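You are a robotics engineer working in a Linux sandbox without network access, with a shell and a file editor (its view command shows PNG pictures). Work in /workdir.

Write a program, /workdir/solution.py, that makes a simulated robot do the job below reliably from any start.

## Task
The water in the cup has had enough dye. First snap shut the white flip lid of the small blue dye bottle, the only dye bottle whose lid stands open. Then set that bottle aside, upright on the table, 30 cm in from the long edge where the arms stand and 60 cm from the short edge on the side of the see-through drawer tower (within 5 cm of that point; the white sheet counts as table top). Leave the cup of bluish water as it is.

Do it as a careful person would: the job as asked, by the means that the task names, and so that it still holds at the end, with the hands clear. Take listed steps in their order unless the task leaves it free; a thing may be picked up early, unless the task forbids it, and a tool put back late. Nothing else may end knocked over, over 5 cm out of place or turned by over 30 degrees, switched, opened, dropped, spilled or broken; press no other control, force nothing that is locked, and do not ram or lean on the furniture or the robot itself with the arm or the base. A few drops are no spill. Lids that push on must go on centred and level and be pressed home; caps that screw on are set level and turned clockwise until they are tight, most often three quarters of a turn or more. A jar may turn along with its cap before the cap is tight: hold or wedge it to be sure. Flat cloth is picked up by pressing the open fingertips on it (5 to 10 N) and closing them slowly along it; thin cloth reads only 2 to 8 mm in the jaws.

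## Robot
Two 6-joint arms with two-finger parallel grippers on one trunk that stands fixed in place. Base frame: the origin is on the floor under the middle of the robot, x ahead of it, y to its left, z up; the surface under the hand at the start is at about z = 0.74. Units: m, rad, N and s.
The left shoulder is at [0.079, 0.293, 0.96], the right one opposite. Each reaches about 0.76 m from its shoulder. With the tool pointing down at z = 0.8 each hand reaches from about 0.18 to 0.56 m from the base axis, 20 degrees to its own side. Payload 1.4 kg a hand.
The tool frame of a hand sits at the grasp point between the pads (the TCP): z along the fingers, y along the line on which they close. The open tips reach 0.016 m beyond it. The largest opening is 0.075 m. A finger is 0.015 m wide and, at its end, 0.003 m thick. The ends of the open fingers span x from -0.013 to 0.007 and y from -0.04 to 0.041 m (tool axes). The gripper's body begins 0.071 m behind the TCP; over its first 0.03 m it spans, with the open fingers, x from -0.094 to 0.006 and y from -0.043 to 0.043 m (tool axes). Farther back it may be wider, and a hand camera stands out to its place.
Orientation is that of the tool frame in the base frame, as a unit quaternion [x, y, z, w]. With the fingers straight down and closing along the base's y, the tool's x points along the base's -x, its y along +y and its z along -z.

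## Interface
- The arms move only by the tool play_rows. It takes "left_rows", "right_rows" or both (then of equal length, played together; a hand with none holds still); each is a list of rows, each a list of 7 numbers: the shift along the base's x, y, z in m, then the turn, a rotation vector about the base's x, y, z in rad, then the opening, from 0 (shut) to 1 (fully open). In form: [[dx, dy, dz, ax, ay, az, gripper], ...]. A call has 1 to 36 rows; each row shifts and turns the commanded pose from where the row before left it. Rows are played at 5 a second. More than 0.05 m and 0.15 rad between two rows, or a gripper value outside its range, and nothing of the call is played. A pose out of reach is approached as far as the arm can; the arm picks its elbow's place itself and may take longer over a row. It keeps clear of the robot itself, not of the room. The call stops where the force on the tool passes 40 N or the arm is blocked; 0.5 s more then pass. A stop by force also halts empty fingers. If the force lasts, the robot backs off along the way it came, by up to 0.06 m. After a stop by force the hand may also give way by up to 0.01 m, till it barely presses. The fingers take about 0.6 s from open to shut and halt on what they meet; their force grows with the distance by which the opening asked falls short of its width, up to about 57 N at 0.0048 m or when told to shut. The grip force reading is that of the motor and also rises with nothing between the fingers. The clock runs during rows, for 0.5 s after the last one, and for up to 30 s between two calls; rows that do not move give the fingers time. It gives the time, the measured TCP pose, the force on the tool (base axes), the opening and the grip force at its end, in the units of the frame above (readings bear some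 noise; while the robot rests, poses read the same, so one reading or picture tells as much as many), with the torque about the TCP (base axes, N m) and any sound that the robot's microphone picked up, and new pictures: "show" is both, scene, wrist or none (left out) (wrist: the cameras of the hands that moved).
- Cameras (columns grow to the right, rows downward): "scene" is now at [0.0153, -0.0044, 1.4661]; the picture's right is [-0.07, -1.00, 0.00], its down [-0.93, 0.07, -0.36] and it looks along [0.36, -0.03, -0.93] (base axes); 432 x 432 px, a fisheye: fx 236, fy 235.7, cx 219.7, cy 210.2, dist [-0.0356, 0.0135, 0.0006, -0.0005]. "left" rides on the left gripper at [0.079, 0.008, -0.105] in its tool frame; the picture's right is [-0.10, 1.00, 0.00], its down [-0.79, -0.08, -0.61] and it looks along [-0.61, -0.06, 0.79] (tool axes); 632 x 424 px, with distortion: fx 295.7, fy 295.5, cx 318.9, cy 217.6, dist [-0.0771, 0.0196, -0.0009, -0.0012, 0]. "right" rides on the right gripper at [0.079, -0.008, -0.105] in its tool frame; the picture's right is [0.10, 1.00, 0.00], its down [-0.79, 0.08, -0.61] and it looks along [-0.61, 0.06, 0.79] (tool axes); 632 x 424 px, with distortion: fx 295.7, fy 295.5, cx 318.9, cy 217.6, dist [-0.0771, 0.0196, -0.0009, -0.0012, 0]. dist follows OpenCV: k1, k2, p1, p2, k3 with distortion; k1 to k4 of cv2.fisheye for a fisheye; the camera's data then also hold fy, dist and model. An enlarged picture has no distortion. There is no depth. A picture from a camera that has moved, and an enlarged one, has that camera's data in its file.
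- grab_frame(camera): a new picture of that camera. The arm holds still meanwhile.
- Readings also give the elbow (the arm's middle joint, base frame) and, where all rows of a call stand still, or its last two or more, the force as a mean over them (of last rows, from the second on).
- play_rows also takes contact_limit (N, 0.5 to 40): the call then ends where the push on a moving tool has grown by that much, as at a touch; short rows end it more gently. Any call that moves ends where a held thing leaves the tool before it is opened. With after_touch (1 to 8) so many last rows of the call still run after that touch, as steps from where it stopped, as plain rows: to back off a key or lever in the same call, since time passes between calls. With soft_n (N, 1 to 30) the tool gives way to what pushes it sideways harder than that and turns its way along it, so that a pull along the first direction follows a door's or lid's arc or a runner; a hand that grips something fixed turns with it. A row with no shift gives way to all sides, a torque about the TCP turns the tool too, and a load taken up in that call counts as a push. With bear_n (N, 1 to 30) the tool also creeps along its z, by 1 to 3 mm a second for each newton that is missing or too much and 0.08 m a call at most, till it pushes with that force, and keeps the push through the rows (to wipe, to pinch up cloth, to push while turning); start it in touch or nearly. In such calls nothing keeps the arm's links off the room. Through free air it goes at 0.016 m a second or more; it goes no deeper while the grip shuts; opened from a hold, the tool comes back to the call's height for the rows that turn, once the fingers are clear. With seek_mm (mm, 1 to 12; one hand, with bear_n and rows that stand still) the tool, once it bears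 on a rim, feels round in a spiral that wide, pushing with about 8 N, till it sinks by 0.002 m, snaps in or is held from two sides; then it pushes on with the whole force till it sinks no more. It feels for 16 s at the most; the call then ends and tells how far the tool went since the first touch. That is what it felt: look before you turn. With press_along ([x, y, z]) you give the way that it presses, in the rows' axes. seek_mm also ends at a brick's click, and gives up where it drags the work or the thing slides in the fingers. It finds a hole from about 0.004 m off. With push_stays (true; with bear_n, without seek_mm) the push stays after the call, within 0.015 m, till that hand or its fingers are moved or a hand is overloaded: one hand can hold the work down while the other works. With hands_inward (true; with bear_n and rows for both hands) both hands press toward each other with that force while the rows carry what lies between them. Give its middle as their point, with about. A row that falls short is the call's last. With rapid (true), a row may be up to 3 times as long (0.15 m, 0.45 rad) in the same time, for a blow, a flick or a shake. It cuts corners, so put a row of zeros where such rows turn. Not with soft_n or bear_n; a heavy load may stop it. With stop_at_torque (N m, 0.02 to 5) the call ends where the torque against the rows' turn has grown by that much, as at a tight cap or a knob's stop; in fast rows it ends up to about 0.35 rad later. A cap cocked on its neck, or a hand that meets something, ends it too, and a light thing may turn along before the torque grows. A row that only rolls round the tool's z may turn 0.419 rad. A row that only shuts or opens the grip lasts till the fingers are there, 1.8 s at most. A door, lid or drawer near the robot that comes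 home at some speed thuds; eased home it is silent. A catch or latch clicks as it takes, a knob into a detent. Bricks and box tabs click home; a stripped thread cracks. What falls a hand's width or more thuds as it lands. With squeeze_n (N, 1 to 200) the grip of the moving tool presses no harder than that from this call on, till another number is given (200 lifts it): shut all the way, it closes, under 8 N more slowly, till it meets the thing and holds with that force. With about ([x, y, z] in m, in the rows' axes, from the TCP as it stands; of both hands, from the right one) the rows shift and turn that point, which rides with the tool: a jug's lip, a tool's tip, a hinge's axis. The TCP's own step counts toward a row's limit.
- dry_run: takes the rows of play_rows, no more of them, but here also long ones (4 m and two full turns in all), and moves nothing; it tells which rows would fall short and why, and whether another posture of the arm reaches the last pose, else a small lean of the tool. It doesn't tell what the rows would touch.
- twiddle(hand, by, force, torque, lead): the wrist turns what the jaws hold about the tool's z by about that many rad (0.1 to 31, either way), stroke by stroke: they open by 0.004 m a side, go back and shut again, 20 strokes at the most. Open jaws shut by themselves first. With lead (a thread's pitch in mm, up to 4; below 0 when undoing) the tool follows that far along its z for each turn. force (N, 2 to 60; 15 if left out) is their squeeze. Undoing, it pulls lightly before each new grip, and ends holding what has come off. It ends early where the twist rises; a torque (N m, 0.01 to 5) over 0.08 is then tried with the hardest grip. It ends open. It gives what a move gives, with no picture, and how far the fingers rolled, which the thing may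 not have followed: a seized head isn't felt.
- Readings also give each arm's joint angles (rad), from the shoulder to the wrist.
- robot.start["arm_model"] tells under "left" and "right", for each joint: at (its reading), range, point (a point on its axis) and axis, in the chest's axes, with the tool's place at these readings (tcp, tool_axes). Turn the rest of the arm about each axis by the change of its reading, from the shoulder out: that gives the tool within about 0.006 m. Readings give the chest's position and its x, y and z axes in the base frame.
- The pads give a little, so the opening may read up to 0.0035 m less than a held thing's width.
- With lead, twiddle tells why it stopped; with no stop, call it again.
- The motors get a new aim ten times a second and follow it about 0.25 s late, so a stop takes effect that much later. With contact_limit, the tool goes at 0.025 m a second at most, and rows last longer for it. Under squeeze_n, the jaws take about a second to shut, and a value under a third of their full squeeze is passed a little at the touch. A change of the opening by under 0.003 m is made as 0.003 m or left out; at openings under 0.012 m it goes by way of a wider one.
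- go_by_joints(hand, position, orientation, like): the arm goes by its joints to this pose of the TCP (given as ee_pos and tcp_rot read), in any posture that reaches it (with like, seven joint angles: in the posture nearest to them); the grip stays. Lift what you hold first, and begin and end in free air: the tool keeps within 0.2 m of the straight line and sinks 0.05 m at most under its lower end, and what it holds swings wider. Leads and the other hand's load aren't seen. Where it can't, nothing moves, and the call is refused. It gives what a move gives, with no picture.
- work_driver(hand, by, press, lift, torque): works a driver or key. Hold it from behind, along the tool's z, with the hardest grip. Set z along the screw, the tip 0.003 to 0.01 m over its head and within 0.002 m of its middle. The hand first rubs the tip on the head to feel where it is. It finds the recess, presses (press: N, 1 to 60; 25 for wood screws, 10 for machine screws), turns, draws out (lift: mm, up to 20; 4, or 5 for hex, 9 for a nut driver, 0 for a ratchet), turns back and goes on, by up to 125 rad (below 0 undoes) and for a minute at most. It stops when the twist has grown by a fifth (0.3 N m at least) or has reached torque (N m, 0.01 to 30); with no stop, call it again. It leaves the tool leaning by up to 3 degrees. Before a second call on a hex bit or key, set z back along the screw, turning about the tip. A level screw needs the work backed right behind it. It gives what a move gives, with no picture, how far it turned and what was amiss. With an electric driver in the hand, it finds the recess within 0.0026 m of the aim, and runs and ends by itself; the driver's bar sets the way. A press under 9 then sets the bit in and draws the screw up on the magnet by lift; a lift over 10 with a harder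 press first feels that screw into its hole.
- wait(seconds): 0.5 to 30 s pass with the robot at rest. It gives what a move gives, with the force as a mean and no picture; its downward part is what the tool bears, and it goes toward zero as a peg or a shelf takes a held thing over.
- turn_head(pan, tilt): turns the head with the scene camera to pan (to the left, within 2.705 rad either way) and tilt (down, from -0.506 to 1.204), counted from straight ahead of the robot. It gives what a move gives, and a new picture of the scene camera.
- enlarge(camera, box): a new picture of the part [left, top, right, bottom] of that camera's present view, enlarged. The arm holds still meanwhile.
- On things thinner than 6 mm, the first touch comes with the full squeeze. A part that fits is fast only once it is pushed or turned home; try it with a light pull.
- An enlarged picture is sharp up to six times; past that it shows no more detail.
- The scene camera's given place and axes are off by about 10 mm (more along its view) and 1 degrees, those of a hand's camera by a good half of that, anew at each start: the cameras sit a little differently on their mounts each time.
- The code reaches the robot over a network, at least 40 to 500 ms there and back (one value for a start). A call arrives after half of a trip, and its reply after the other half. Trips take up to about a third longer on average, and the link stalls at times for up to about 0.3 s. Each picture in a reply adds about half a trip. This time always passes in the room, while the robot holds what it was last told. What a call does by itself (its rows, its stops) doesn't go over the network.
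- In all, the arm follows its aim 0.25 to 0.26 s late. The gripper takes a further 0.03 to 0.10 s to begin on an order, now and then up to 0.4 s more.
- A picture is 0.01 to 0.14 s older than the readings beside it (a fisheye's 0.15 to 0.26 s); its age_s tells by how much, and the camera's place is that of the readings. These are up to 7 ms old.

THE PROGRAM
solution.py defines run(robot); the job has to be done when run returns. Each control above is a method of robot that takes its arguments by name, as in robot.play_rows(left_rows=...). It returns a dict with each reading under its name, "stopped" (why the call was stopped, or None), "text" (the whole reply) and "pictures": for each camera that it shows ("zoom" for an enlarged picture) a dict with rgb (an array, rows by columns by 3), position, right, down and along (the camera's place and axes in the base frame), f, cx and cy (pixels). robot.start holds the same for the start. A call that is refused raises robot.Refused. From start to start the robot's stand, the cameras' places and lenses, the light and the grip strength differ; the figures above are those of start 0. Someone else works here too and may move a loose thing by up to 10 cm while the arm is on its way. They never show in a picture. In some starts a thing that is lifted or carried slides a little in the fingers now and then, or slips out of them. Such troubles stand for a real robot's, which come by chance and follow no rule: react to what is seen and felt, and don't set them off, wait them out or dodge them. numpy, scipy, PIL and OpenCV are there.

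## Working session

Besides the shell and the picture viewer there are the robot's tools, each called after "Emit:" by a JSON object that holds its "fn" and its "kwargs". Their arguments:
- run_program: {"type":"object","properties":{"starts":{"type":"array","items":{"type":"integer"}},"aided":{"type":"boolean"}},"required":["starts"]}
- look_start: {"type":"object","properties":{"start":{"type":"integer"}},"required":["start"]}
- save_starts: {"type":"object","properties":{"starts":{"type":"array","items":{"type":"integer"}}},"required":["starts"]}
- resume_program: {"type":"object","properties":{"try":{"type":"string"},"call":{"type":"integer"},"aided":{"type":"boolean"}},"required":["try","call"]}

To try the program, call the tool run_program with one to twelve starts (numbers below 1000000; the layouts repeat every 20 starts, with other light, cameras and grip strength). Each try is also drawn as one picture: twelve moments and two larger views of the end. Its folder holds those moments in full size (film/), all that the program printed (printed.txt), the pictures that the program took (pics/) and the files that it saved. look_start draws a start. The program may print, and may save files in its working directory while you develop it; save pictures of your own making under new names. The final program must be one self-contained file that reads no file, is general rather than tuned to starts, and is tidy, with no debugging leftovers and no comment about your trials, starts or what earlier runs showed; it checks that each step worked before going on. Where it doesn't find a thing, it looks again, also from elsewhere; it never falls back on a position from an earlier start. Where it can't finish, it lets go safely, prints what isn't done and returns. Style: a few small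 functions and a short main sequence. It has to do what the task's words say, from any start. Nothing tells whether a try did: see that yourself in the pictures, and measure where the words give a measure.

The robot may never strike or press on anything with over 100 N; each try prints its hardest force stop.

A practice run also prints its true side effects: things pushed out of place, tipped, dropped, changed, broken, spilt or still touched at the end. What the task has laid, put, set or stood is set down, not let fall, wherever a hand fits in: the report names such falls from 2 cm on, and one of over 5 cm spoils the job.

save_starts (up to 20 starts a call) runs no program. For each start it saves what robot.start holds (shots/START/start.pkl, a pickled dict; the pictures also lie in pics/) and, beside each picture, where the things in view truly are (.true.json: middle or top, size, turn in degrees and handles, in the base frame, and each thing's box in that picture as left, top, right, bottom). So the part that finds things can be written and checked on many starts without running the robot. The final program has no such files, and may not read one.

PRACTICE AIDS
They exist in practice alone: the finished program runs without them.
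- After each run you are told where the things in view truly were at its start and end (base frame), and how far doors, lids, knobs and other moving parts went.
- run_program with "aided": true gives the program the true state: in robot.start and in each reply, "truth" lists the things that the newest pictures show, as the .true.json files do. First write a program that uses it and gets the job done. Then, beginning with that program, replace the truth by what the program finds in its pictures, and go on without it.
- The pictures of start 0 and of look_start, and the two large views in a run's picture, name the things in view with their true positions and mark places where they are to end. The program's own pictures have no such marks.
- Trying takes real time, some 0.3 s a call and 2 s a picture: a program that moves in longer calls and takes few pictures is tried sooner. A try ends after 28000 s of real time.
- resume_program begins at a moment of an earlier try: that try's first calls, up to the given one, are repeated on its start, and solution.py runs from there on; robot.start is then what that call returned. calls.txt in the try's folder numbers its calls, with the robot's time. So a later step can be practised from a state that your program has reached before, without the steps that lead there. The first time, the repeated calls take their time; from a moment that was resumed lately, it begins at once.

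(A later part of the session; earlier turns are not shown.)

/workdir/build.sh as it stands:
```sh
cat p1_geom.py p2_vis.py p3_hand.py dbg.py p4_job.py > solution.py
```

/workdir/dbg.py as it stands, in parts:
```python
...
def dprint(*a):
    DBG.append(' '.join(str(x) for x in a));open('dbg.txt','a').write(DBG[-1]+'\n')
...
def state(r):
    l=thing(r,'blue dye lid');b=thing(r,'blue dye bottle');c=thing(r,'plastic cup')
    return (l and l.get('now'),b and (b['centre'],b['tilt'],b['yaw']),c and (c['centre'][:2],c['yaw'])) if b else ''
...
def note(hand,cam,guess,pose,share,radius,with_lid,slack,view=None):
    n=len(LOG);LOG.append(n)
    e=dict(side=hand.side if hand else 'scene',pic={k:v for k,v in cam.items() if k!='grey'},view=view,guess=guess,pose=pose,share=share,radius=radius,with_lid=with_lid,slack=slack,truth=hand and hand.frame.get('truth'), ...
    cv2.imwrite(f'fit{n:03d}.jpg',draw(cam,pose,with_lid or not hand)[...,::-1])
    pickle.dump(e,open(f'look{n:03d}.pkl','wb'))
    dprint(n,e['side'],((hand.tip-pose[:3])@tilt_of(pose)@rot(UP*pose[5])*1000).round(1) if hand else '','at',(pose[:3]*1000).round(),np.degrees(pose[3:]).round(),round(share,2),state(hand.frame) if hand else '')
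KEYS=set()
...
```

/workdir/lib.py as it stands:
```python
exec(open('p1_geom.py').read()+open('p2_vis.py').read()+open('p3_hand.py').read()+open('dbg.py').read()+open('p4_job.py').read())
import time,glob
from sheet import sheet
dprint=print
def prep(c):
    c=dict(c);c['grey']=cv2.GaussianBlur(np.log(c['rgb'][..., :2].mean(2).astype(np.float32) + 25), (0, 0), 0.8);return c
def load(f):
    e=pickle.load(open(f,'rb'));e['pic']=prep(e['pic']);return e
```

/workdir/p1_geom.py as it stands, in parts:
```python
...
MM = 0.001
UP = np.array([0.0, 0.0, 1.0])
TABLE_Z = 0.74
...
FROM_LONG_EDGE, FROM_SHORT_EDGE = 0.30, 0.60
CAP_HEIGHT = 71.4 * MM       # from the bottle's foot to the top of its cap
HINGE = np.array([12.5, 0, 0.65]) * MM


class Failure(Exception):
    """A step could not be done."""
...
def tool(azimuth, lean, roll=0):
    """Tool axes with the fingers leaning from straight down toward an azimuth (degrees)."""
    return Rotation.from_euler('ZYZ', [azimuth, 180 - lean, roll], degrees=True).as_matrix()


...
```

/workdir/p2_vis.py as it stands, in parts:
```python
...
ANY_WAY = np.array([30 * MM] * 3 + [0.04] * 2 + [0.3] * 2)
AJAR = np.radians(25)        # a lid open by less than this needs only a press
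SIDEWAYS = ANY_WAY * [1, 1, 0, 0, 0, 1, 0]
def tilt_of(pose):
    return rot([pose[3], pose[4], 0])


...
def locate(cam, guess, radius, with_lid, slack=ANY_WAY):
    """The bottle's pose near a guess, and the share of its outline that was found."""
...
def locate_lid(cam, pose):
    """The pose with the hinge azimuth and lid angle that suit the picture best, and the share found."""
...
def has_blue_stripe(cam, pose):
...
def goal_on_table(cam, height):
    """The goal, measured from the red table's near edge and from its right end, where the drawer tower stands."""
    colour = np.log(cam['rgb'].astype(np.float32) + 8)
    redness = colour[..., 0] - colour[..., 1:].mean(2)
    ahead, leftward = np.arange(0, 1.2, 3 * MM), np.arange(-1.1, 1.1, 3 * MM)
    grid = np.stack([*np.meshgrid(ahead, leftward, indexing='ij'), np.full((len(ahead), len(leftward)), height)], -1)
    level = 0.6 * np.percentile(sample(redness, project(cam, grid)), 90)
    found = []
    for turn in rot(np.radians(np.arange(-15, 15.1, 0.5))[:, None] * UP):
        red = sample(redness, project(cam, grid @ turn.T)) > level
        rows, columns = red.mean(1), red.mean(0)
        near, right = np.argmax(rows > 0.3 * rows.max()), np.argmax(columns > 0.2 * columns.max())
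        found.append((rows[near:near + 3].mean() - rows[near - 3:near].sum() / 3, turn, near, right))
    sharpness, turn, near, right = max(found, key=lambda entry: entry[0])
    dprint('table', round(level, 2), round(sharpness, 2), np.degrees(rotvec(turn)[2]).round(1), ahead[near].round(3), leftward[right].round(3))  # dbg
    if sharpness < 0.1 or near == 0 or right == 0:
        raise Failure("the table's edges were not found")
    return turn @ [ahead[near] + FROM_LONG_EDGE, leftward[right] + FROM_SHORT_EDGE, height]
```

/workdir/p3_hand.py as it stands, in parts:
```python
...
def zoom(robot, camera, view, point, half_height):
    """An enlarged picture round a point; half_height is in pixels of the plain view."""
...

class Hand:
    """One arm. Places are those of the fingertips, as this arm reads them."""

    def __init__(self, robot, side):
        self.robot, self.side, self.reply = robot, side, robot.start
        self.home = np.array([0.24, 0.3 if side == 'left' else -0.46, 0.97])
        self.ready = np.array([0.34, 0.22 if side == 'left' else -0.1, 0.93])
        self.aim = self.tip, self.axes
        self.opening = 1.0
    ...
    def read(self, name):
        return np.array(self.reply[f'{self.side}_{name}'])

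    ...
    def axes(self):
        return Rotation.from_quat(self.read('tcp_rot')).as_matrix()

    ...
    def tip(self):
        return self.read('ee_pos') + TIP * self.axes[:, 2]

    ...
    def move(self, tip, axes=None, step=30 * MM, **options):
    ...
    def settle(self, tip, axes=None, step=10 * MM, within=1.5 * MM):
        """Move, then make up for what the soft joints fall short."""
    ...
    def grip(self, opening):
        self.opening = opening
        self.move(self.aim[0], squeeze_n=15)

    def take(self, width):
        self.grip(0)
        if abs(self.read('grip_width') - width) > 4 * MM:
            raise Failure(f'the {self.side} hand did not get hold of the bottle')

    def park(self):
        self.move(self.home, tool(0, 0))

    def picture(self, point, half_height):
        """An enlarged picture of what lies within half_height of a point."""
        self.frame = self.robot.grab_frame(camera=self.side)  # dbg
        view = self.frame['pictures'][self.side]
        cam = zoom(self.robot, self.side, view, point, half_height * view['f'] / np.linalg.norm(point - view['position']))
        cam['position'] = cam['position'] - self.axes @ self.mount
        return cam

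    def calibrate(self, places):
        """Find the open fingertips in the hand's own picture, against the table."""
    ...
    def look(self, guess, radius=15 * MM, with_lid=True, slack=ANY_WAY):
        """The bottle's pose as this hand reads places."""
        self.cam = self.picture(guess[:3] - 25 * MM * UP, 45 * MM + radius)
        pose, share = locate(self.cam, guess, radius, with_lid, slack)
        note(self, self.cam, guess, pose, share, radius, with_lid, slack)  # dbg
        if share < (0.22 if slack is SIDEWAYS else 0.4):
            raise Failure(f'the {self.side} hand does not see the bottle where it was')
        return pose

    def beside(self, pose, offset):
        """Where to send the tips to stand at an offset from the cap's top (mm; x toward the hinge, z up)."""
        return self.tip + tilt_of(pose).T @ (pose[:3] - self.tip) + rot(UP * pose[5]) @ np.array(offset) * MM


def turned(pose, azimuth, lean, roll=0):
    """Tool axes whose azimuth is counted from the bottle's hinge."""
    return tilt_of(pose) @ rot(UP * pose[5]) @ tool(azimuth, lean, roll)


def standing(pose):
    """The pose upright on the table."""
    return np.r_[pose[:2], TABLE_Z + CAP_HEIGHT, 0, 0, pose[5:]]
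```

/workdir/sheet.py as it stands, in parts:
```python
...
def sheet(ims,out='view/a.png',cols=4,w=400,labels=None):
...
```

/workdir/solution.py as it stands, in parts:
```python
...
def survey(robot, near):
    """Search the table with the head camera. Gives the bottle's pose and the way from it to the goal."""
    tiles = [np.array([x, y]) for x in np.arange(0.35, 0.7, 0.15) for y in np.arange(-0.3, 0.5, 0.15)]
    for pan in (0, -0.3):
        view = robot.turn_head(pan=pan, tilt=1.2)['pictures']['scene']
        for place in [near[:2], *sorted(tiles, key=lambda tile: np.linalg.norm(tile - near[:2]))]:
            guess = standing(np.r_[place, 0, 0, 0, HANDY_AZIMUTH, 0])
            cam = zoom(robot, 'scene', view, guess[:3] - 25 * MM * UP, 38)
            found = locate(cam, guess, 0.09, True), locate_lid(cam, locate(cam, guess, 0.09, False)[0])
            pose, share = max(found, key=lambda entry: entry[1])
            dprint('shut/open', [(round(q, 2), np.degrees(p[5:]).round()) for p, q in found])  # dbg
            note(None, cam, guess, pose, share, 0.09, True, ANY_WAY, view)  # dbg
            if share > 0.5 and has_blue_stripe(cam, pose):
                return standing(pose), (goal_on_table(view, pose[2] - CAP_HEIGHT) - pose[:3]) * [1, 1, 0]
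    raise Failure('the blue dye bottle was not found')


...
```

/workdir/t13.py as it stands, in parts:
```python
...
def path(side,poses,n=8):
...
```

View /workdir/view/a.png

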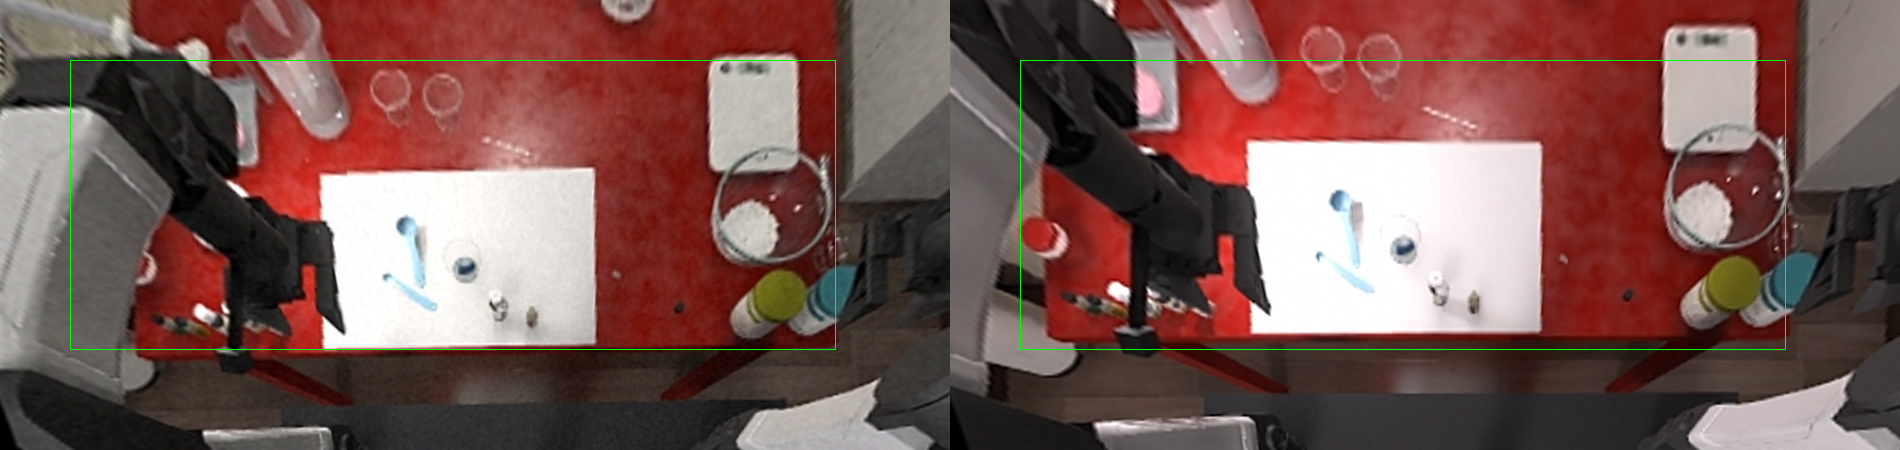

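```bash
cd /workdir && cp p4_job.py old/p4_018.py && python3 - <<'EOF'
s=open('p2_vis.py').read()
s=s.replace("""    return turn @ [ahead[near] + FROM_LONG_EDGE, leftward[right] + FROM_SHORT_EDGE, height]""",
"""    front_face = 10 * MM     # the top's red front face shows below its near edge
    return turn @ [ahead[near] + front_face + FROM_LONG_EDGE, leftward[right] + FROM_SHORT_EDGE, height]""")
open('p2_vis.py','w').write(s)
h=open('p3_hand.py').read()
h=h.replace('''    def take(self, width):
        self.grip(0)
        if abs(self.read('grip_width') - width) > 4 * MM:
            raise''','''    def holds(self, width):
        return self.opening == 0 and abs(self.read('grip_width') - width) < 4 * MM

    def take(self, width):
        self.grip(0)
        if not self.holds(width):
            raise''')
h=h.replace('''        self.frame = self.robot.grab_frame(camera=self.side)  # dbg
        view = self.frame['pictures'][self.side]
''','''        view = self.robot.grab_frame(camera=self.side)['pictures'][self.side]
''')
h=h.replace('''        self.cam = self.picture(guess[:3] - 25 * MM * UP, 45 * MM + radius)
        pose, share = locate(self.cam, guess, radius, with_lid, slack)
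        note(self, self.cam, guess''','''        cam = self.picture(guess[:3] - 25 * MM * UP, 45 * MM + radius)
        pose, share = locate(cam, guess, radius, with_lid, slack)
        note(self, cam, guess''')
h=h.replace('''class Hand:''','''class Head:
    """The head camera, with the place where it expects the bottle and the goal that it has measured."""

    def __init__(self, robot):
        self.robot, self.expected, self.goal = robot, np.array([0.38, 0.0]), None

    def search(self):
        """Go over the table piece by piece. Gives the plain view and the bottle's pose in it."""
        pieces = [np.array([x, y]) for x in np.arange(0.35, 0.7, 0.15) for y in np.arange(-0.3, 0.5, 0.15)]
        pieces.sort(key=lambda piece: np.linalg.norm(piece - self.expected))
        for pan in (0, -0.3):
            view = self.robot.turn_head(pan=pan, tilt=1.2)['pictures']['scene']
            for place in [self.expected, *pieces]:
                guess = np.r_[place, TABLE_Z + CAP_HEIGHT, 0, 0, np.pi, 0]
                cam = zoom(self.robot, 'scene', view, guess[:3] - 25 * MM * UP, 38)
                found = locate(cam, guess, 0.09, True), locate_lid(cam, locate(cam, guess, 0.09, False)[0])
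                pose, share = max(found, key=lambda entry: entry[1])
                dprint('shut/open', [(round(q, 2), np.degrees(p[5:]).round()) for p, q in found])  # dbg
                note(None, cam, guess, pose, share, 0.09, True, ANY_WAY, view)  # dbg
                if share > 0.5 and has_blue_stripe(cam, pose):
                    return view, pose
        raise Failure('the blue dye bottle was not found standing on the table')

    def find_bottle(self):
        """The bottle's pose on the table. Its apparent size, when first seen, tells the table's distance."""
        view, pose = self.search()
        if self.goal is None:
            self.goal = goal_on_table(view, pose[2] - CAP_HEIGHT)
        sight = pose[:3] - view['position']
        self.expected = (pose[:3] + sight * (self.goal[2] + CAP_HEIGHT - pose[2]) / sight[2])[:2]
        return np.r_[self.expected, TABLE_Z + CAP_HEIGHT, 0, 0, pose[5:]]


class Hand:''')
h=h.replace("np.pi, 0]","HANDY_AZIMUTH, 0]")
h=h[:h.index('def standing')]
open('p3_hand.py','w').write(h)
g=open('p1_geom.py').read()
g=g.replace("HINGE = np.array([12.5, 0, 0.65]) * MM\n","CAP_WIDTH, BODY_WIDTH = 23 * MM, 31 * MM\nHINGE = np.array([12.5, 0, 0.65]) * MM\nHANDY_AZIMUTH = np.radians(210)\n")
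open('p1_geom.py','w').write(g)
d=open('dbg.py').read()
d=d.replace("hand.frame.get('truth')","LAST[0].get('truth')").replace("state(hand.frame)","state(LAST[0])")
d+='''LAST=[{}]
def spy(robot):
    g=robot.grab_frame
    class R:
        def __getattr__(s,n): return getattr(robot,n)
        def grab_frame(s,**k):
            LAST[0]=g(**k);return LAST[0]
    return R()
'''
open('dbg.py','w').write(d)
EOF
cat > p4_job.py <<'EOF'
# ---------------------------------------------------------------- the steps
LID_PATH = [(47, 0, -6), (24, 0, -2), (20, 0, 15), (10, 0, 16), (3, 0, 16)]
CARRY_LEAN, CARRY_HEIGHT = 36, 25 * MM


def holding(pose):
    """Tool axes that take the cap from above, leaning away from the lid's path."""
    return turned(pose, 180, np.interp(pose[0], [0.28, 0.44], [-34, -14]))


def closing(pose):
    """Tool axes that reach under the open lid, clear of the holding hand."""
    return turned(pose, 205, np.interp(pose[0], [0.28, 0.44], [40, 60]), 90)


def hold_cap(hand, pose):
    """Steady the bottle by its cap, without bearing on the sheet."""
    hand.move(hand.beside(pose, (-25, -75, 35)), holding(pose))
    pose = hand.look(pose, 40 * MM)
    hand.settle(hand.beside(pose, (0, 0, 28)), holding(pose))
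    for _ in range(3):
        pose = hand.look(pose, slack=SIDEWAYS)
        place = hand.beside(pose, (0, 0, -9))
        if np.linalg.norm(place - hand.tip) < 3 * MM:
            break
        hand.settle(place)
    hand.take(CAP_WIDTH)
    hand.settle(hand.tip + 3 * MM * UP)


def swing_lid(hand, pose):
    """Swing the lid over with the shut fingertips, from underneath to on top of it."""
    pose = hand.look(pose, 40 * MM, with_lid=False)
    hand.settle(hand.beside(pose, (55, 0, 5)), closing(pose))
    pose = hand.look(pose, with_lid=False)
    for offset in LID_PATH:
        hand.settle(hand.beside(pose, offset), step=4 * MM, within=2.5 * MM)
    return pose


def press_lid(hand, pose):
    """Press down in small steps till the catch clicks."""
    pose = hand.look(pose, 10 * MM, with_lid=False)
    hand.settle(hand.beside(pose, (-3, 0, 16)), step=4 * MM, within=2.5 * MM)
    for _ in range(14):
        if not hand.clicked:
            hand.move(hand.aim[0] - 2.5 * MM * UP)
            dprint('press', hand.read('contact_force'), (hand.tip * 1000).round(1), ((hand.aim[0] - hand.tip) * 1000).round(1), state(hand.robot.grab_frame(camera='right')))  # dbg
    hand.move(hand.tip + 12 * MM * UP, step=4 * MM)
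    if not hand.clicked:
        raise Failure('the lid does not click shut')


def shut_lid(head, left, right):
    pose = head.find_bottle()
    right.opening = 0
    right.move(right.ready, tool(0, 10))
    right.move(right.beside(pose, (60, 15, 40)), closing(pose))
    if pose[6] > AJAR:
        hold_cap(left, pose)
    pose = swing_lid(right, pose)
    withdraw(left)
    press_lid(right, pose)


def take_body(hand, pose, axes):
    """Take the standing bottle by its label. Gives its pose as the hand reads it."""
    def place(back):
        return hand.beside(pose, (0, 0, -41)) + axes[:, 2] * (8 * MM - back)

    hand.move(hand.ready, tool(0, 10))
    hand.move(place(0.13), axes)
    pose = hand.look(pose, 40 * MM)
    hand.settle(place(0.06), tilt_of(pose) @ axes)
    for _ in range(3):
        pose = hand.look(pose)
        if np.linalg.norm(place(0) - hand.tip) < 4 * MM:
            break
        hand.settle(place(0))
    hand.take(BODY_WIDTH)
    return pose


def set_down(hand, floor):
    """Lower the bottle till it stops sinking, with the fingertips at about the given height."""
    hand.move(np.r_[hand.aim[0][:2], floor + 3 * MM], step=4 * MM)
    for _ in range(6):
        before = hand.tip[2]
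        hand.move(hand.aim[0] - 2.5 * MM * UP)
        dprint('  step', ((hand.tip[2] - floor) * 1000).round(1), hand.read('contact_force'))  # dbg
        if hand.tip[2] < floor + (3 * MM if before - hand.tip[2] < 0.8 * MM else -1 * MM):
            break


def carry(hand, pose, way):
    """Take the bottle along a level way and stand it there."""
    middle = pose[:3] + way / 2
    pose = take_body(hand, pose, tool(np.degrees(np.arctan2(middle[1] + 0.3, middle[0] - 0.06)), CARRY_LEAN))
    start, slid = hand.tip, 0
    try:
        hand.settle(start + CARRY_HEIGHT * UP, within=3 * MM)
        hand.settle(start + CARRY_HEIGHT * UP + way, step=12 * MM, within=3 * MM)
        unslid = np.r_[pose[:3] + hand.tip - start, pose[3:]]
        slid = np.clip(unslid[2] - hand.look(unslid, 25 * MM)[2], 0, CARRY_HEIGHT)
    finally:
        if hand.holds(BODY_WIDTH):
            set_down(hand, start[2] + slid)


def set_aside(head, left, right):
    for _ in range(3):
        pose = head.find_bottle()
        way = np.r_[head.goal[:2] - pose[:2], 0]
        dprint('way', (way * 1000).round())  # dbg
        if np.linalg.norm(way) < 20 * MM:
            return
        carry(right, pose, way)
        withdraw(right)
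        head.expected = head.goal[:2]
    raise Failure('the bottle does not stand at its place')


def withdraw(hand):
    """Let go, draw the fingers back and up, and park."""
    if np.linalg.norm(hand.tip - hand.home) < 30 * MM:
        return
    if hand.read('grip_width') > 10 * MM:
        hand.grip(1)
    rise = TABLE_Z + 0.11 - hand.tip[2]
    if rise > 0:
        hand.move(hand.tip + rise * (UP - hand.axes[:, 2] * [1, 1, 0]), step=10 * MM)
    hand.move(hand.ready, tool(0, 10))
    hand.opening = 1
    hand.park()


def attempt(step, head, left, right):
    """Do a step, starting it afresh where it goes wrong."""
    for _ in range(4):
        try:
            step(head, left, right)
            return True
        except (Failure, head.robot.Refused) as trouble:
            print(trouble)
        finally:
            withdraw(left)
            withdraw(right)
    return False


def run(robot):
    robot = spy(robot)  # dbg
    head, left, right = Head(robot), Hand(robot, 'left'), Hand(robot, 'right')
    left.calibrate([left.home, (0.3, 0.25, 0.93)])
    right.calibrate([(0.36, -0.08, 0.93), (0.4, -0.15, 0.93)])
    left.park()
    right.park()
    if not attempt(shut_lid, head, left, right):
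        print('Not done: the lid is not shut and the bottle is not set aside.')
    elif not attempt(set_aside, head, left, right):
        print('Not done: the lid is shut, but the bottle is not set aside.')
EOF
sh build.sh; python3 -c "import ast;ast.parse(open('/workdir/solution.py').read())"; python3 -m pyflakes solution.py 2>/dev/null | head
cat > t19.py <<'EOF'
exec(open('lib.py').read())
from multiprocessing import Pool
def one(f):
    e=load(f)
    if e['side']!='scene':return None
    cam,guess=e['pic'],e['guess']
    found = locate(cam, guess, 0.09, True), locate_lid(cam, locate(cam, guess, 0.09, False)[0])
    p,s=max(found,key=lambda x:x[1])
    return f"{f[5:-4]} old {(e['pose'][:3]*1000).round()} {np.degrees(e['pose'][5:]).round()} {e['share']:.2f} new {(p[:3]*1000).round()} {np.degrees(p[3:]).round()} {found[0][1]:.2f} {found[1][1]:.2f}"
if __name__=='__main__':
    for r in Pool(2).map(one,sorted(glob.glob('runs/018_*/look*.pkl'))):
        if r:print(r)
EOF
OMP_NUM_THREADS=1 python3 t19.py
```

```text
018_start10/look000 old [381.  54. 789.] [209. 151.] 0.66 new [381.  54. 789.] [ -1.  -0. 209. 151.] 0.53 0.67
018_start10/look008 old [387.  55. 778.] [210.  -1.] 0.73 new [387.  55. 778.] [ -2.   1. 210.  -1.] 0.73 0.49
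018_start10/look014 old [608. -51. 791.] [210.  -1.] 0.75 new [608. -51. 791.] [ -1.   1. 210.  -1.] 0.75 0.69
018_start12/look000 old [385.  68. 796.] [208. 151.] 0.68 new [385.  68. 796.] [  0.   0. 208. 151.] 0.60 0.68
018_start12/look008 old [395.  69. 785.] [210.   1.] 0.70 new [394.  69. 785.] [ -0.   1. 210.   1.] 0.70 0.49
018_start12/look014 old [600. -24. 799.] [210.  -1.] 0.72 new [600. -24. 800.] [  0.   1. 210.  -2.] 0.72 0.59
018_start13/look000 old [375.  63. 794.] [208. 152.] 0.64 new [374.  63. 794.] [  0.   1. 207. 151.] 0.52 0.64
018_start13/look008 old [384.  65. 776.] [210.   3.] 0.65 new [378.  64. 786.] [ -0.   2. 210.  -1.] 0.68 0.45
018_start13/look015 old [598. -24. 790.] [44.  2.] 0.72 new [612. -25. 772.] [  1.   3. 172.  48.] 0.72 0.74
018_start14/look000 old [373.  63. 799.] [207. 150.] 0.65 new [373.  63. 798.] [ -0.   1. 208. 150.] 0.35 0.67
018_start14/look008 old [378.  64. 790.] [210.  -1.] 0.68 new [377.  64. 792.] [ -0.   2. 210.  -1.] 0.68 0.48
018_start14/look014 old [590. -25. 801.] [210.  -1.] 0.74 new [590. -25. 801.] [ -0.   1. 210.  -1.] 0.74 0.58
018_start15/look000 old [372.  53. 789.] [207. 150.] 0.68 new [372.  53. 788.] [ -1.   0. 208. 150.] 0.60 0.68
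018_start15/look008 old [379.  55. 774.] [210.   1.] 0.67 new [372.  54. 786.] [ -1.   1. 210.  -3.] 0.69 0.50
018_start15/look015 old [588. -55. 791.] [210.  -1.] 0.71 new [588. -55. 791.] [ -1.   1. 210.  -1.] 0.71 0.69
018_start16/look000 old [370.  69. 802.] [207. 150.] 0.66 new [370.  69. 802.] [  1.   0. 207. 150.] 0.57 0.67
018_start16/look007 old [376.  73. 792.] [210.  20.] 0.69 new [375.  72. 794.] [  0.   1. 210.  18.] 0.69 0.41
018_start16/look012 old [380.  73. 785.] [210.   2.] 0.66 new [376.  73. 792.] [  0.   1. 210.  -0.] 0.66 0.47
018_start16/look017 old [524.   4. 795.] [210.  -3.] 0.72 new [523.   4. 795.] [  1.   1. 210.  -3.] 0.72 0.50
018_start16/look023 old [599. -10. 786.] [210.   4.] 0.66 new [584. -10. 804.] [  1.   1. 210.  -2.] 0.68 0.48
018_start17/look000 old [391.  68. 828.] [209. 151.] 0.69 new [391.  68. 828.] [ -0.  -1. 209. 151.] 0.62 0.69
018_start17/look008 old [407.  83. 819.] [210.  -0.] 0.75 new [407.  83. 819.] [ -1.  -0. 210.  -0.] 0.75 0.48
018_start17/look015 old [620. -40. 836.] [210.  -1.] 0.76 new [625. -40. 830.] [  0.   0. 210.   1.] 0.77 0.74
018_start5/look000 old [373.  58. 782.] [209. 150.] 0.70 new [373.  58. 782.] [ -0.   1. 209. 150.] 0.60 0.70
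018_start5/look009 old [376.  59. 776.] [210.  -1.] 0.71 new [375.  59. 777.] [ -0.   1. 210.  -1.] 0.72 0.47
018_start5/look015 old [599. -25. 775.] [210.   2.] 0.73 new [593. -25. 783.] [  0.   1. 210.  -1.] 0.74 0.51
018_start7/look000 old [370.  65. 803.] [208. 151.] 0.68 new [371.  66. 802.] [  1.   1. 208. 152.] 0.63 0.68
018_start7/look008 old [380.  66. 787.] [210.   1.] 0.71 new [374.  64. 799.] [  0.   2. 210.  -2.] 0.74 0.45
018_start7/look014 old [597.  -1. 805.] [210.  -3.] 0.69 new [597.  -1. 805.] [  1.   2. 210.  -3.] 0.69 0.66
018_start9/look000 old [377.  58. 790.] [208. 153.] 0.69 new [376.  58. 791.] [ -1.   1. 208. 153.] 0.56 0.69
018_start9/look008 old [380.  59. 785.] [210.   0.] 0.70 new [375.  58. 794.] [ -1.   1. 210.  -3.] 0.72 0.47
018_start9/look014 old [597. -43. 795.] [210.  -0.] 0.75 new [597. -43. 796.] [ -1.   2. 210.  -0.] 0.75 0.70
```

```bash
cd /workdir && ls && cat build.sh && cat p1_geom.py p2_vis.py
```

```text
base.py
build.sh
dbg.py
e1.py
exp.py
fits.pkl
kin.py
lib.py
old
ov.py
p1_geom.py
p2_vis.py
p3_hand.py
p4_job.py
pics
rep.py
runs
sheet.py
shots
solution.py
start0
t1.py
t10.py
t11.py
t12.py
t13.py
t14.py
t15.py
t16.py
t17.py
t18.py
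t19.py
t2.py
t3.py
t4.py
t5.py
t6.py
t7.py
t8.py
t9.py
view
vis.py
cat p1_geom.py p2_vis.py p3_hand.py dbg.py p4_job.py > solution.py
"""Snap the blue dye bottle's lid shut, then set the bottle aside."""
import cv2
import numpy as np
from scipy.ndimage import map_coordinates
from scipy.optimize import least_squares
from scipy.spatial.transform import Rotation

MM = 0.001
UP = np.array([0.0, 0.0, 1.0])
TABLE_Z = 0.74
TIP = 16 * MM                # from the TCP to the fingertips
FROM_LONG_EDGE, FROM_SHORT_EDGE = 0.30, 0.60
CAP_HEIGHT = 71.4 * MM       # from the bottle's foot to the top of its cap
CAP_WIDTH, BODY_WIDTH = 23 * MM, 31 * MM
HINGE = np.array([12.5, 0, 0.65]) * MM
HANDY_AZIMUTH = np.radians(210)


class Failure(Exception):
    """A step could not be done."""


# ---------------------------------------------------------------- geometry

def unit(v):
    return v / np.linalg.norm(v, axis=-1, keepdims=True)


def rot(v):
    return Rotation.from_rotvec(v).as_matrix()


def rotvec(matrix):
    return Rotation.from_matrix(matrix).as_rotvec()


def tool(azimuth, lean, roll=0):
    """Tool axes with the fingers leaning from straight down toward an azimuth (degrees)."""
    return Rotation.from_euler('ZYZ', [azimuth, 180 - lean, roll], degrees=True).as_matrix()


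def project(cam, points):
    """Pixels at which a camera sees points of the base frame."""
    local = (points - cam['position']) @ np.array([cam['right'], cam['down'], cam['along']]).T
    xy = local[..., :2] / local[..., 2:]
    r = np.linalg.norm(xy, axis=-1, keepdims=True) + 1e-9
    if cam.get('model') == 'fisheye':
        xy = xy / r * np.arctan(r) * np.polyval([*cam['dist'][::-1], 1], np.arctan(r) ** 2)
    elif cam.get('model') == 'radial':
        xy = xy * (1 + cam['dist'][0] * r ** 2 + cam['dist'][1] * r ** 4)
    return xy * [cam['f'], cam.get('fy', cam['f'])] + [cam['cx'], cam['cy']]


def sample(image, uv):
    return map_coordinates(image, [uv[..., 1], uv[..., 0]], order=1, mode='nearest')


def step_across(image, uv, across):
    return sample(image, uv + across) - sample(image, uv - across)


# ---------------------------------------------------------------- seeing the bottle
# A pose of the bottle is [middle of the cap's top (3), tilt (2), azimuth of the hinge, lid angle].

def ring(radius, z, n=48):
    a = np.linspace(0, 2 * np.pi, n, endpoint=False)
    return np.c_[radius * np.cos(a), radius * np.sin(a), np.full(n, z)] * MM


# Circles on the bottle, with the sign of the step in brightness outward across them (0: either).
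BODY = {'label foot': (ring(15.7, -65.1), -1), 'stripe foot': (ring(15.7, -62.7), 1),
        'stripe top': (ring(15.7, -57.5), -1), 'label top': (ring(15.7, -27.9), 1),
        'cap foot': (ring(11.5, -13.2), -1), 'cap top': (ring(11.5, 0), 0),
        'spout': (ring(0.85, 3.5, 12), 1)}
LID = {'rim': (ring(11.5, 0.65), 0), 'inner rim': (ring(10.6, 0.65), 0), 'lid top': (ring(11.5, 5.95), 0)}
SIDES = {'label sides': (15.7, -66, -26), 'cap sides': (11.5, -14, 1)}    # radius, from, to
SIGN = {name: sign for name, (_, sign) in {**BODY, **LID}.items()}
# How far a fit may change each part of a pose.
ANY_WAY = np.array([30 * MM] * 3 + [0.04] * 2 + [0.3] * 2)
AJAR = np.radians(25)        # a lid open by less than this needs only a press
SIDEWAYS = ANY_WAY * [1, 1, 0, 0, 0, 1, 0]


def tilt_of(pose):
    return rot([pose[3], pose[4], 0])


def outlines(cam, pose):
    """Closed curves in the base frame along which the camera may see an edge."""
    axes, swing = tilt_of(pose) @ rot(UP * pose[5]), rot([0, pose[6], 0])
    local = {name: points for name, (points, _) in BODY.items()}
    local.update({name: (points - HINGE) @ swing.T + HINGE for name, (points, _) in LID.items()})
    eye = (cam['position'] - pose[:3]) @ axes
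    for name, (radius, low, high) in SIDES.items():
        spread = np.arccos(min(0.9, radius * MM / np.hypot(*eye[:2])))
        z = np.linspace(low, high, 10)
        a = np.arctan2(eye[1], eye[0]) + np.repeat([spread, -spread], 10)
        local[name] = np.c_[radius * np.cos(a), radius * np.sin(a), np.r_[z, z[::-1]]] * MM
    return {name: points @ axes.T + pose[:3] for name, points in local.items()}


def normals(uv):
    """Outward normals of closed curves in a picture."""
    along = unit(np.roll(uv, -1, -2) - np.roll(uv, 1, -2))
    across = np.stack([along[..., 1], -along[..., 0]], -1)
    return across * np.sign(((uv - uv.mean(-2, keepdims=True)) * across).sum((-1, -2), keepdims=True))


def behind(uv, *outlines):
    hull = cv2.convexHull(np.concatenate(outlines).astype(np.float32))
    return np.array([cv2.pointPolygonTest(hull, point, True) > -2 for point in uv.tolist()])


def visible(cam, pose, with_lid):
    """Which points of each circle the camera can see."""
    points = outlines(cam, pose)
    uv = {name: project(cam, p) for name, p in points.items()}
    facing = {name: (unit(p - p.mean(0)) * unit(cam['position'] - p)).sum(1) for name, p in points.items()}
    seen = {name: (facing[name] > 0.1) | (name in ('cap top', 'spout')) for name in BODY}
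    from_aside = abs(unit(cam['position'] - pose[:3]) @ tilt_of(pose)[:, 2]) < 0.85
    seen.update({name: np.isin(np.arange(20) % 10, range(1, 9)) & from_aside for name in SIDES})
    for name in ('label foot', 'stripe foot', 'stripe top', 'label top', 'label sides'):
        seen[name] &= ~behind(uv[name], uv['cap foot'], uv['cap top'])
    if with_lid:
        for name in seen:
            seen[name] &= ~behind(uv[name], uv['rim'], uv['lid top'])
        rim = points['rim'].mean(0)
        from_inside = (rim - points['lid top'].mean(0)) @ (cam['position'] - rim) > 0
        seen['rim'] = (facing['rim'] > 0.02) | from_inside
        seen['inner rim'] = np.full(len(uv['inner rim']), from_inside)
        seen['lid top'] = (facing['lid top'] > 0.02) | (not from_inside)
    return seen


def signed(step, name):
    return step * SIGN[name] if SIGN.get(name) else np.abs(step)


def match_edges(cam, pose, reach, with_lid):
    """For each outline: its visible points, the edges found near them, their normals and strengths."""
    points, shifts, edges = outlines(cam, pose), np.arange(-reach, reach + 0.01, 0.25), {}
    for name, seen in visible(cam, pose, with_lid).items():
        uv = project(cam, points[name])
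        normal = normals(uv)[seen, None]
        tried = uv[seen, None] + normal * shifts[:, None]
        step = signed(step_across(cam['grey'], tried, 0.7 * normal), name)
        best = np.arange(len(tried)), (step * np.exp(-0.5 * (shifts / reach) ** 2)).argmax(1)
        edges[name] = seen, tried[best], normal[:, 0], np.clip(step[best] / 0.08, 0, 1)
    return edges


def misfit(cam, pose, edges):
    points = outlines(cam, pose)
    return np.concatenate([((project(cam, points[name][seen]) - found) * normal).sum(1)
                           for name, (seen, found, normal, _) in edges.items()])


def fit(cam, guess, reaches, with_lid, slack=ANY_WAY):
    """Pull the outlines onto the picture's edges. Gives the pose and how well each point lies on one."""
    change, slack = np.zeros(7), slack * [1, 1, 1, 1, 1, with_lid and guess[6] > AJAR, with_lid]
    for reach in reaches:
        edges = match_edges(cam, guess + change * slack, reach, with_lid)
        weight = np.concatenate([edge[3] for edge in edges.values()])
        change = least_squares(lambda c: np.r_[misfit(cam, guess + c * slack, edges) * weight, 0.3 * c],
                               change + 1e-3, loss='cauchy', f_scale=reach / 4, max_nfev=20).x
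    pose = guess + change * slack
    edges = match_edges(cam, pose, 3, with_lid)
    weight = np.concatenate([edge[3] for edge in edges.values()])
    return pose, weight * (np.abs(misfit(cam, pose, edges)) < 0.8)


def pixels_per_mm(cam, pose):
    return cam['f'] * MM / np.linalg.norm(pose[:3] - cam['position'])


def shift_scores(cam, pose, slopes, cell, size, with_lid):
    """How well the outlines lie on edges, for each shift in the picture by whole cells."""
    points, scores = outlines(cam, pose), []
    for name, seen in visible(cam, pose, with_lid).items():
        uv = project(cam, points[name])
        for place, normal in zip(((uv[seen][::2] + 0.5) / cell - 0.5).tolist(), normals(uv)[seen][::2].tolist()):
            step = sum(cv2.getRectSubPix(slope, (size, size), place) * n for slope, n in zip(slopes, normal))
            scores.append(np.tanh(signed(step, name) / 0.15))
    return np.mean(scores, axis=0)


def candidates(cam, guesses, radius, with_lid, count):
    """Poses within a radius of the guesses, across the line of sight, that suit the picture best."""
    cell, half = 0.7 * pixels_per_mm(cam, guesses[0]), int(radius / MM / 0.7)
    small = cv2.resize(cv2.GaussianBlur(cam['grey'], (0, 0), 0.35 * cell), None, fx=1 / cell, fy=1 / cell)
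    slopes = [np.pad(2 * slope[1:-1, 1:-1], 1) for slope in np.gradient(small)[::-1]]
    scores = np.array([shift_scores(cam, pose, slopes, cell, 2 * half + 1, with_lid) for pose in guesses])
    for _ in range(count):
        i, v, u = np.unravel_index(scores.argmax(), scores.shape)
        scores[:, max(v - 6, 0):v + 7, max(u - 6, 0):u + 7] = -1
        depth = (guesses[i][:3] - cam['position']) @ cam['along']
        shift = ((u - half) * cam['right'] + (v - half) * cam['down']) * cell * depth / cam['f']
        yield np.r_[guesses[i][:3] + shift, guesses[i][3:]]


def locate(cam, guess, radius, with_lid, slack=ANY_WAY):
    """The bottle's pose near a guess, and the share of its outline that was found."""
    def merit(found):
        surprise = (found[0] - guess)[:5] / radius * [2, 2, 2, 0.3, 0.3]
        return np.sum(found[1] - 0.3) - 4 * surprise @ surprise

    sight = np.r_[unit(guess[:3] - cam['position']), np.zeros(4)]
    guesses = [guess + sight * radius * k for k in ((0, -0.3, 0.3, -0.6, 0.6) if slack[2] else (0,))]
    reaches = [max(2, mm * pixels_per_mm(cam, guess)) for mm in (2, 1.2, 0.7, 0.5)]
    fits = [fit(cam, pose, reaches, with_lid, slack) for pose in candidates(cam, guesses, radius, with_lid, 5)]
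    pose, _ = max(fits, key=merit)
    if slack[2]:
        level = np.r_[pose[:3], guess[3:]]
        nearer = [level + sight * np.linalg.norm(pose[:3] - cam['position']) * k for k in np.linspace(-0.2, 0.1, 7)]
        fits += [fit(cam, next(candidates(cam, [p], 8 * MM, with_lid, 1)), reaches[1:], with_lid) for p in nearer]
        pose, _ = max(fits, key=merit)
        nod = np.r_[0, 0, 0, unit(np.cross(sight[:3], UP))[:2], 0, 0]
        fits += [fit(cam, pose + nod * angle, [3, 2, 2], with_lid) for angle in (-0.05, -0.025, 0.025, 0.05)]
    pose, hits = max(fits, key=merit)
    return pose, hits.mean()


def locate_lid(cam, pose):
    """The pose with the hinge azimuth and lid angle that suit the picture best, and the share found."""
    azimuths, angles = np.radians(np.arange(0, 360, 4)), np.radians(np.arange(0, 170, 5))
    rims = np.array([LID['rim'][0], LID['lid top'][0]])[:, ::2]
    points = np.einsum('aij,cnj->acni', rot(angles[:, None] * [0, 1, 0]), rims - HINGE) + HINGE
    points = np.einsum('zij,acnj->zacni', tilt_of(pose) @ rot(azimuths[:, None] * UP), points) + pose[:3]
    uv, to_eye, middle = project(cam, points), cam['position'] - points, points.mean(-2, keepdims=True)
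    seen = (((middle - middle[:, :, ::-1]) * to_eye).sum(-1) > 0) | (((points - middle) * to_eye).sum(-1) > 0)
    score = (np.tanh(np.abs(step_across(cam['grey'], uv, normals(uv))) / 0.15) * seen).sum((2, 3)) / seen.sum((2, 3))
    i, j = np.unravel_index(score.argmax(), score.shape)
    pose, hits = fit(cam, np.r_[pose[:5], azimuths[i], angles[j]], [3, 2, 2], True)
    return pose, hits.mean()


def has_blue_stripe(cam, pose):
    points, seen = outlines(cam, pose), visible(cam, pose, True)['stripe top']
    blueness = []
    for share in (0.5, 2.5):
        uv = project(cam, points['stripe foot'] + share * (points['stripe top'] - points['stripe foot']))[seen]
        red, green, blue = (sample(cam['rgb'][..., channel].astype(float), uv) + 10 for channel in range(3))
        blueness.append(np.median(np.log(blue / np.maximum(red, green))))
    dprint('blueness', np.round(blueness, 2))  # dbg
    return blueness[0] - blueness[1] > 0.06


def finger_offset(cam, tip, axes, width):
    """Where a hand camera sees the open fingertips, from where they are read (tool axes), and how well."""
    grey = cv2.GaussianBlur(np.log(cam['rgb'].max(2).astype(np.float32) + 25), (0, 0), 1.0)
    outline = np.array([(5, 6.5, -20), (5, 3, -0.7), (5, 2.6, 0), (5, 1, 0), (-5, 1, 0)]) * MM + [0, width / 2, 0]
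    points, across = [], []
    for side in (-1, 1):
        corners = tip + (outline * [1, side, 1]) @ axes.T
        for first, n in ((0, 12), (2, 5), (3, 10)):
            points.append(np.linspace(*corners[first:first + 2], n))
            du, dv = unit(np.diff(project(cam, corners[first:first + 2]), axis=0)[0])
            across.append(np.tile([-dv * side, du * side], (n, 1)))
    points, across = np.concatenate(points), np.concatenate(across)
    sight = unit(tip - cam['position'])
    ways, offset = np.array([axes[:, 1], np.cross(axes[:, 1], sight), 4 * sight]), np.zeros(3)
    for step, n, gap in ((0.5 * MM, 28, 2.5), (0.1 * MM, 8, 1.2)):
        k = np.arange(-n, n + 1)
        tried = offset + np.stack(np.meshgrid(k, k, np.arange(-10, 11)), -1).reshape(-1, 3) * step @ ways
        score = np.tanh(step_across(grey, project(cam, tried[:, None] + points), gap * across) / 0.5).mean(1)
        offset = tried[score.argmax()]
    return offset @ axes, score.max()


# ---------------------------------------------------------------- seeing the table

def goal_on_table(cam, height):
    """The goal, measured from the red table's near edge and from its right end, where the drawer tower stands."""
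    colour = np.log(cam['rgb'].astype(np.float32) + 8)
    redness = colour[..., 0] - colour[..., 1:].mean(2)
    ahead, leftward = np.arange(0, 1.2, 3 * MM), np.arange(-1.1, 1.1, 3 * MM)
    grid = np.stack([*np.meshgrid(ahead, leftward, indexing='ij'), np.full((len(ahead), len(leftward)), height)], -1)
    level = 0.6 * np.percentile(sample(redness, project(cam, grid)), 90)
    found = []
    for turn in rot(np.radians(np.arange(-15, 15.1, 0.5))[:, None] * UP):
        red = sample(redness, project(cam, grid @ turn.T)) > level
        rows, columns = red.mean(1), red.mean(0)
        near, right = np.argmax(rows > 0.3 * rows.max()), np.argmax(columns > 0.2 * columns.max())
        found.append((rows[near:near + 3].mean() - rows[near - 3:near].sum() / 3, turn, near, right))
    sharpness, turn, near, right = max(found, key=lambda entry: entry[0])
    dprint('table', round(level, 2), round(sharpness, 2), np.degrees(rotvec(turn)[2]).round(1), ahead[near].round(3), leftward[right].round(3))  # dbg
    if sharpness < 0.1 or near == 0 or right == 0:
        raise Failure("the table's edges were not found")
    front_face = 10 * MM     # the top's red front face shows below its near edge
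    return turn @ [ahead[near] + front_face + FROM_LONG_EDGE, leftward[right] + FROM_SHORT_EDGE, height]
```

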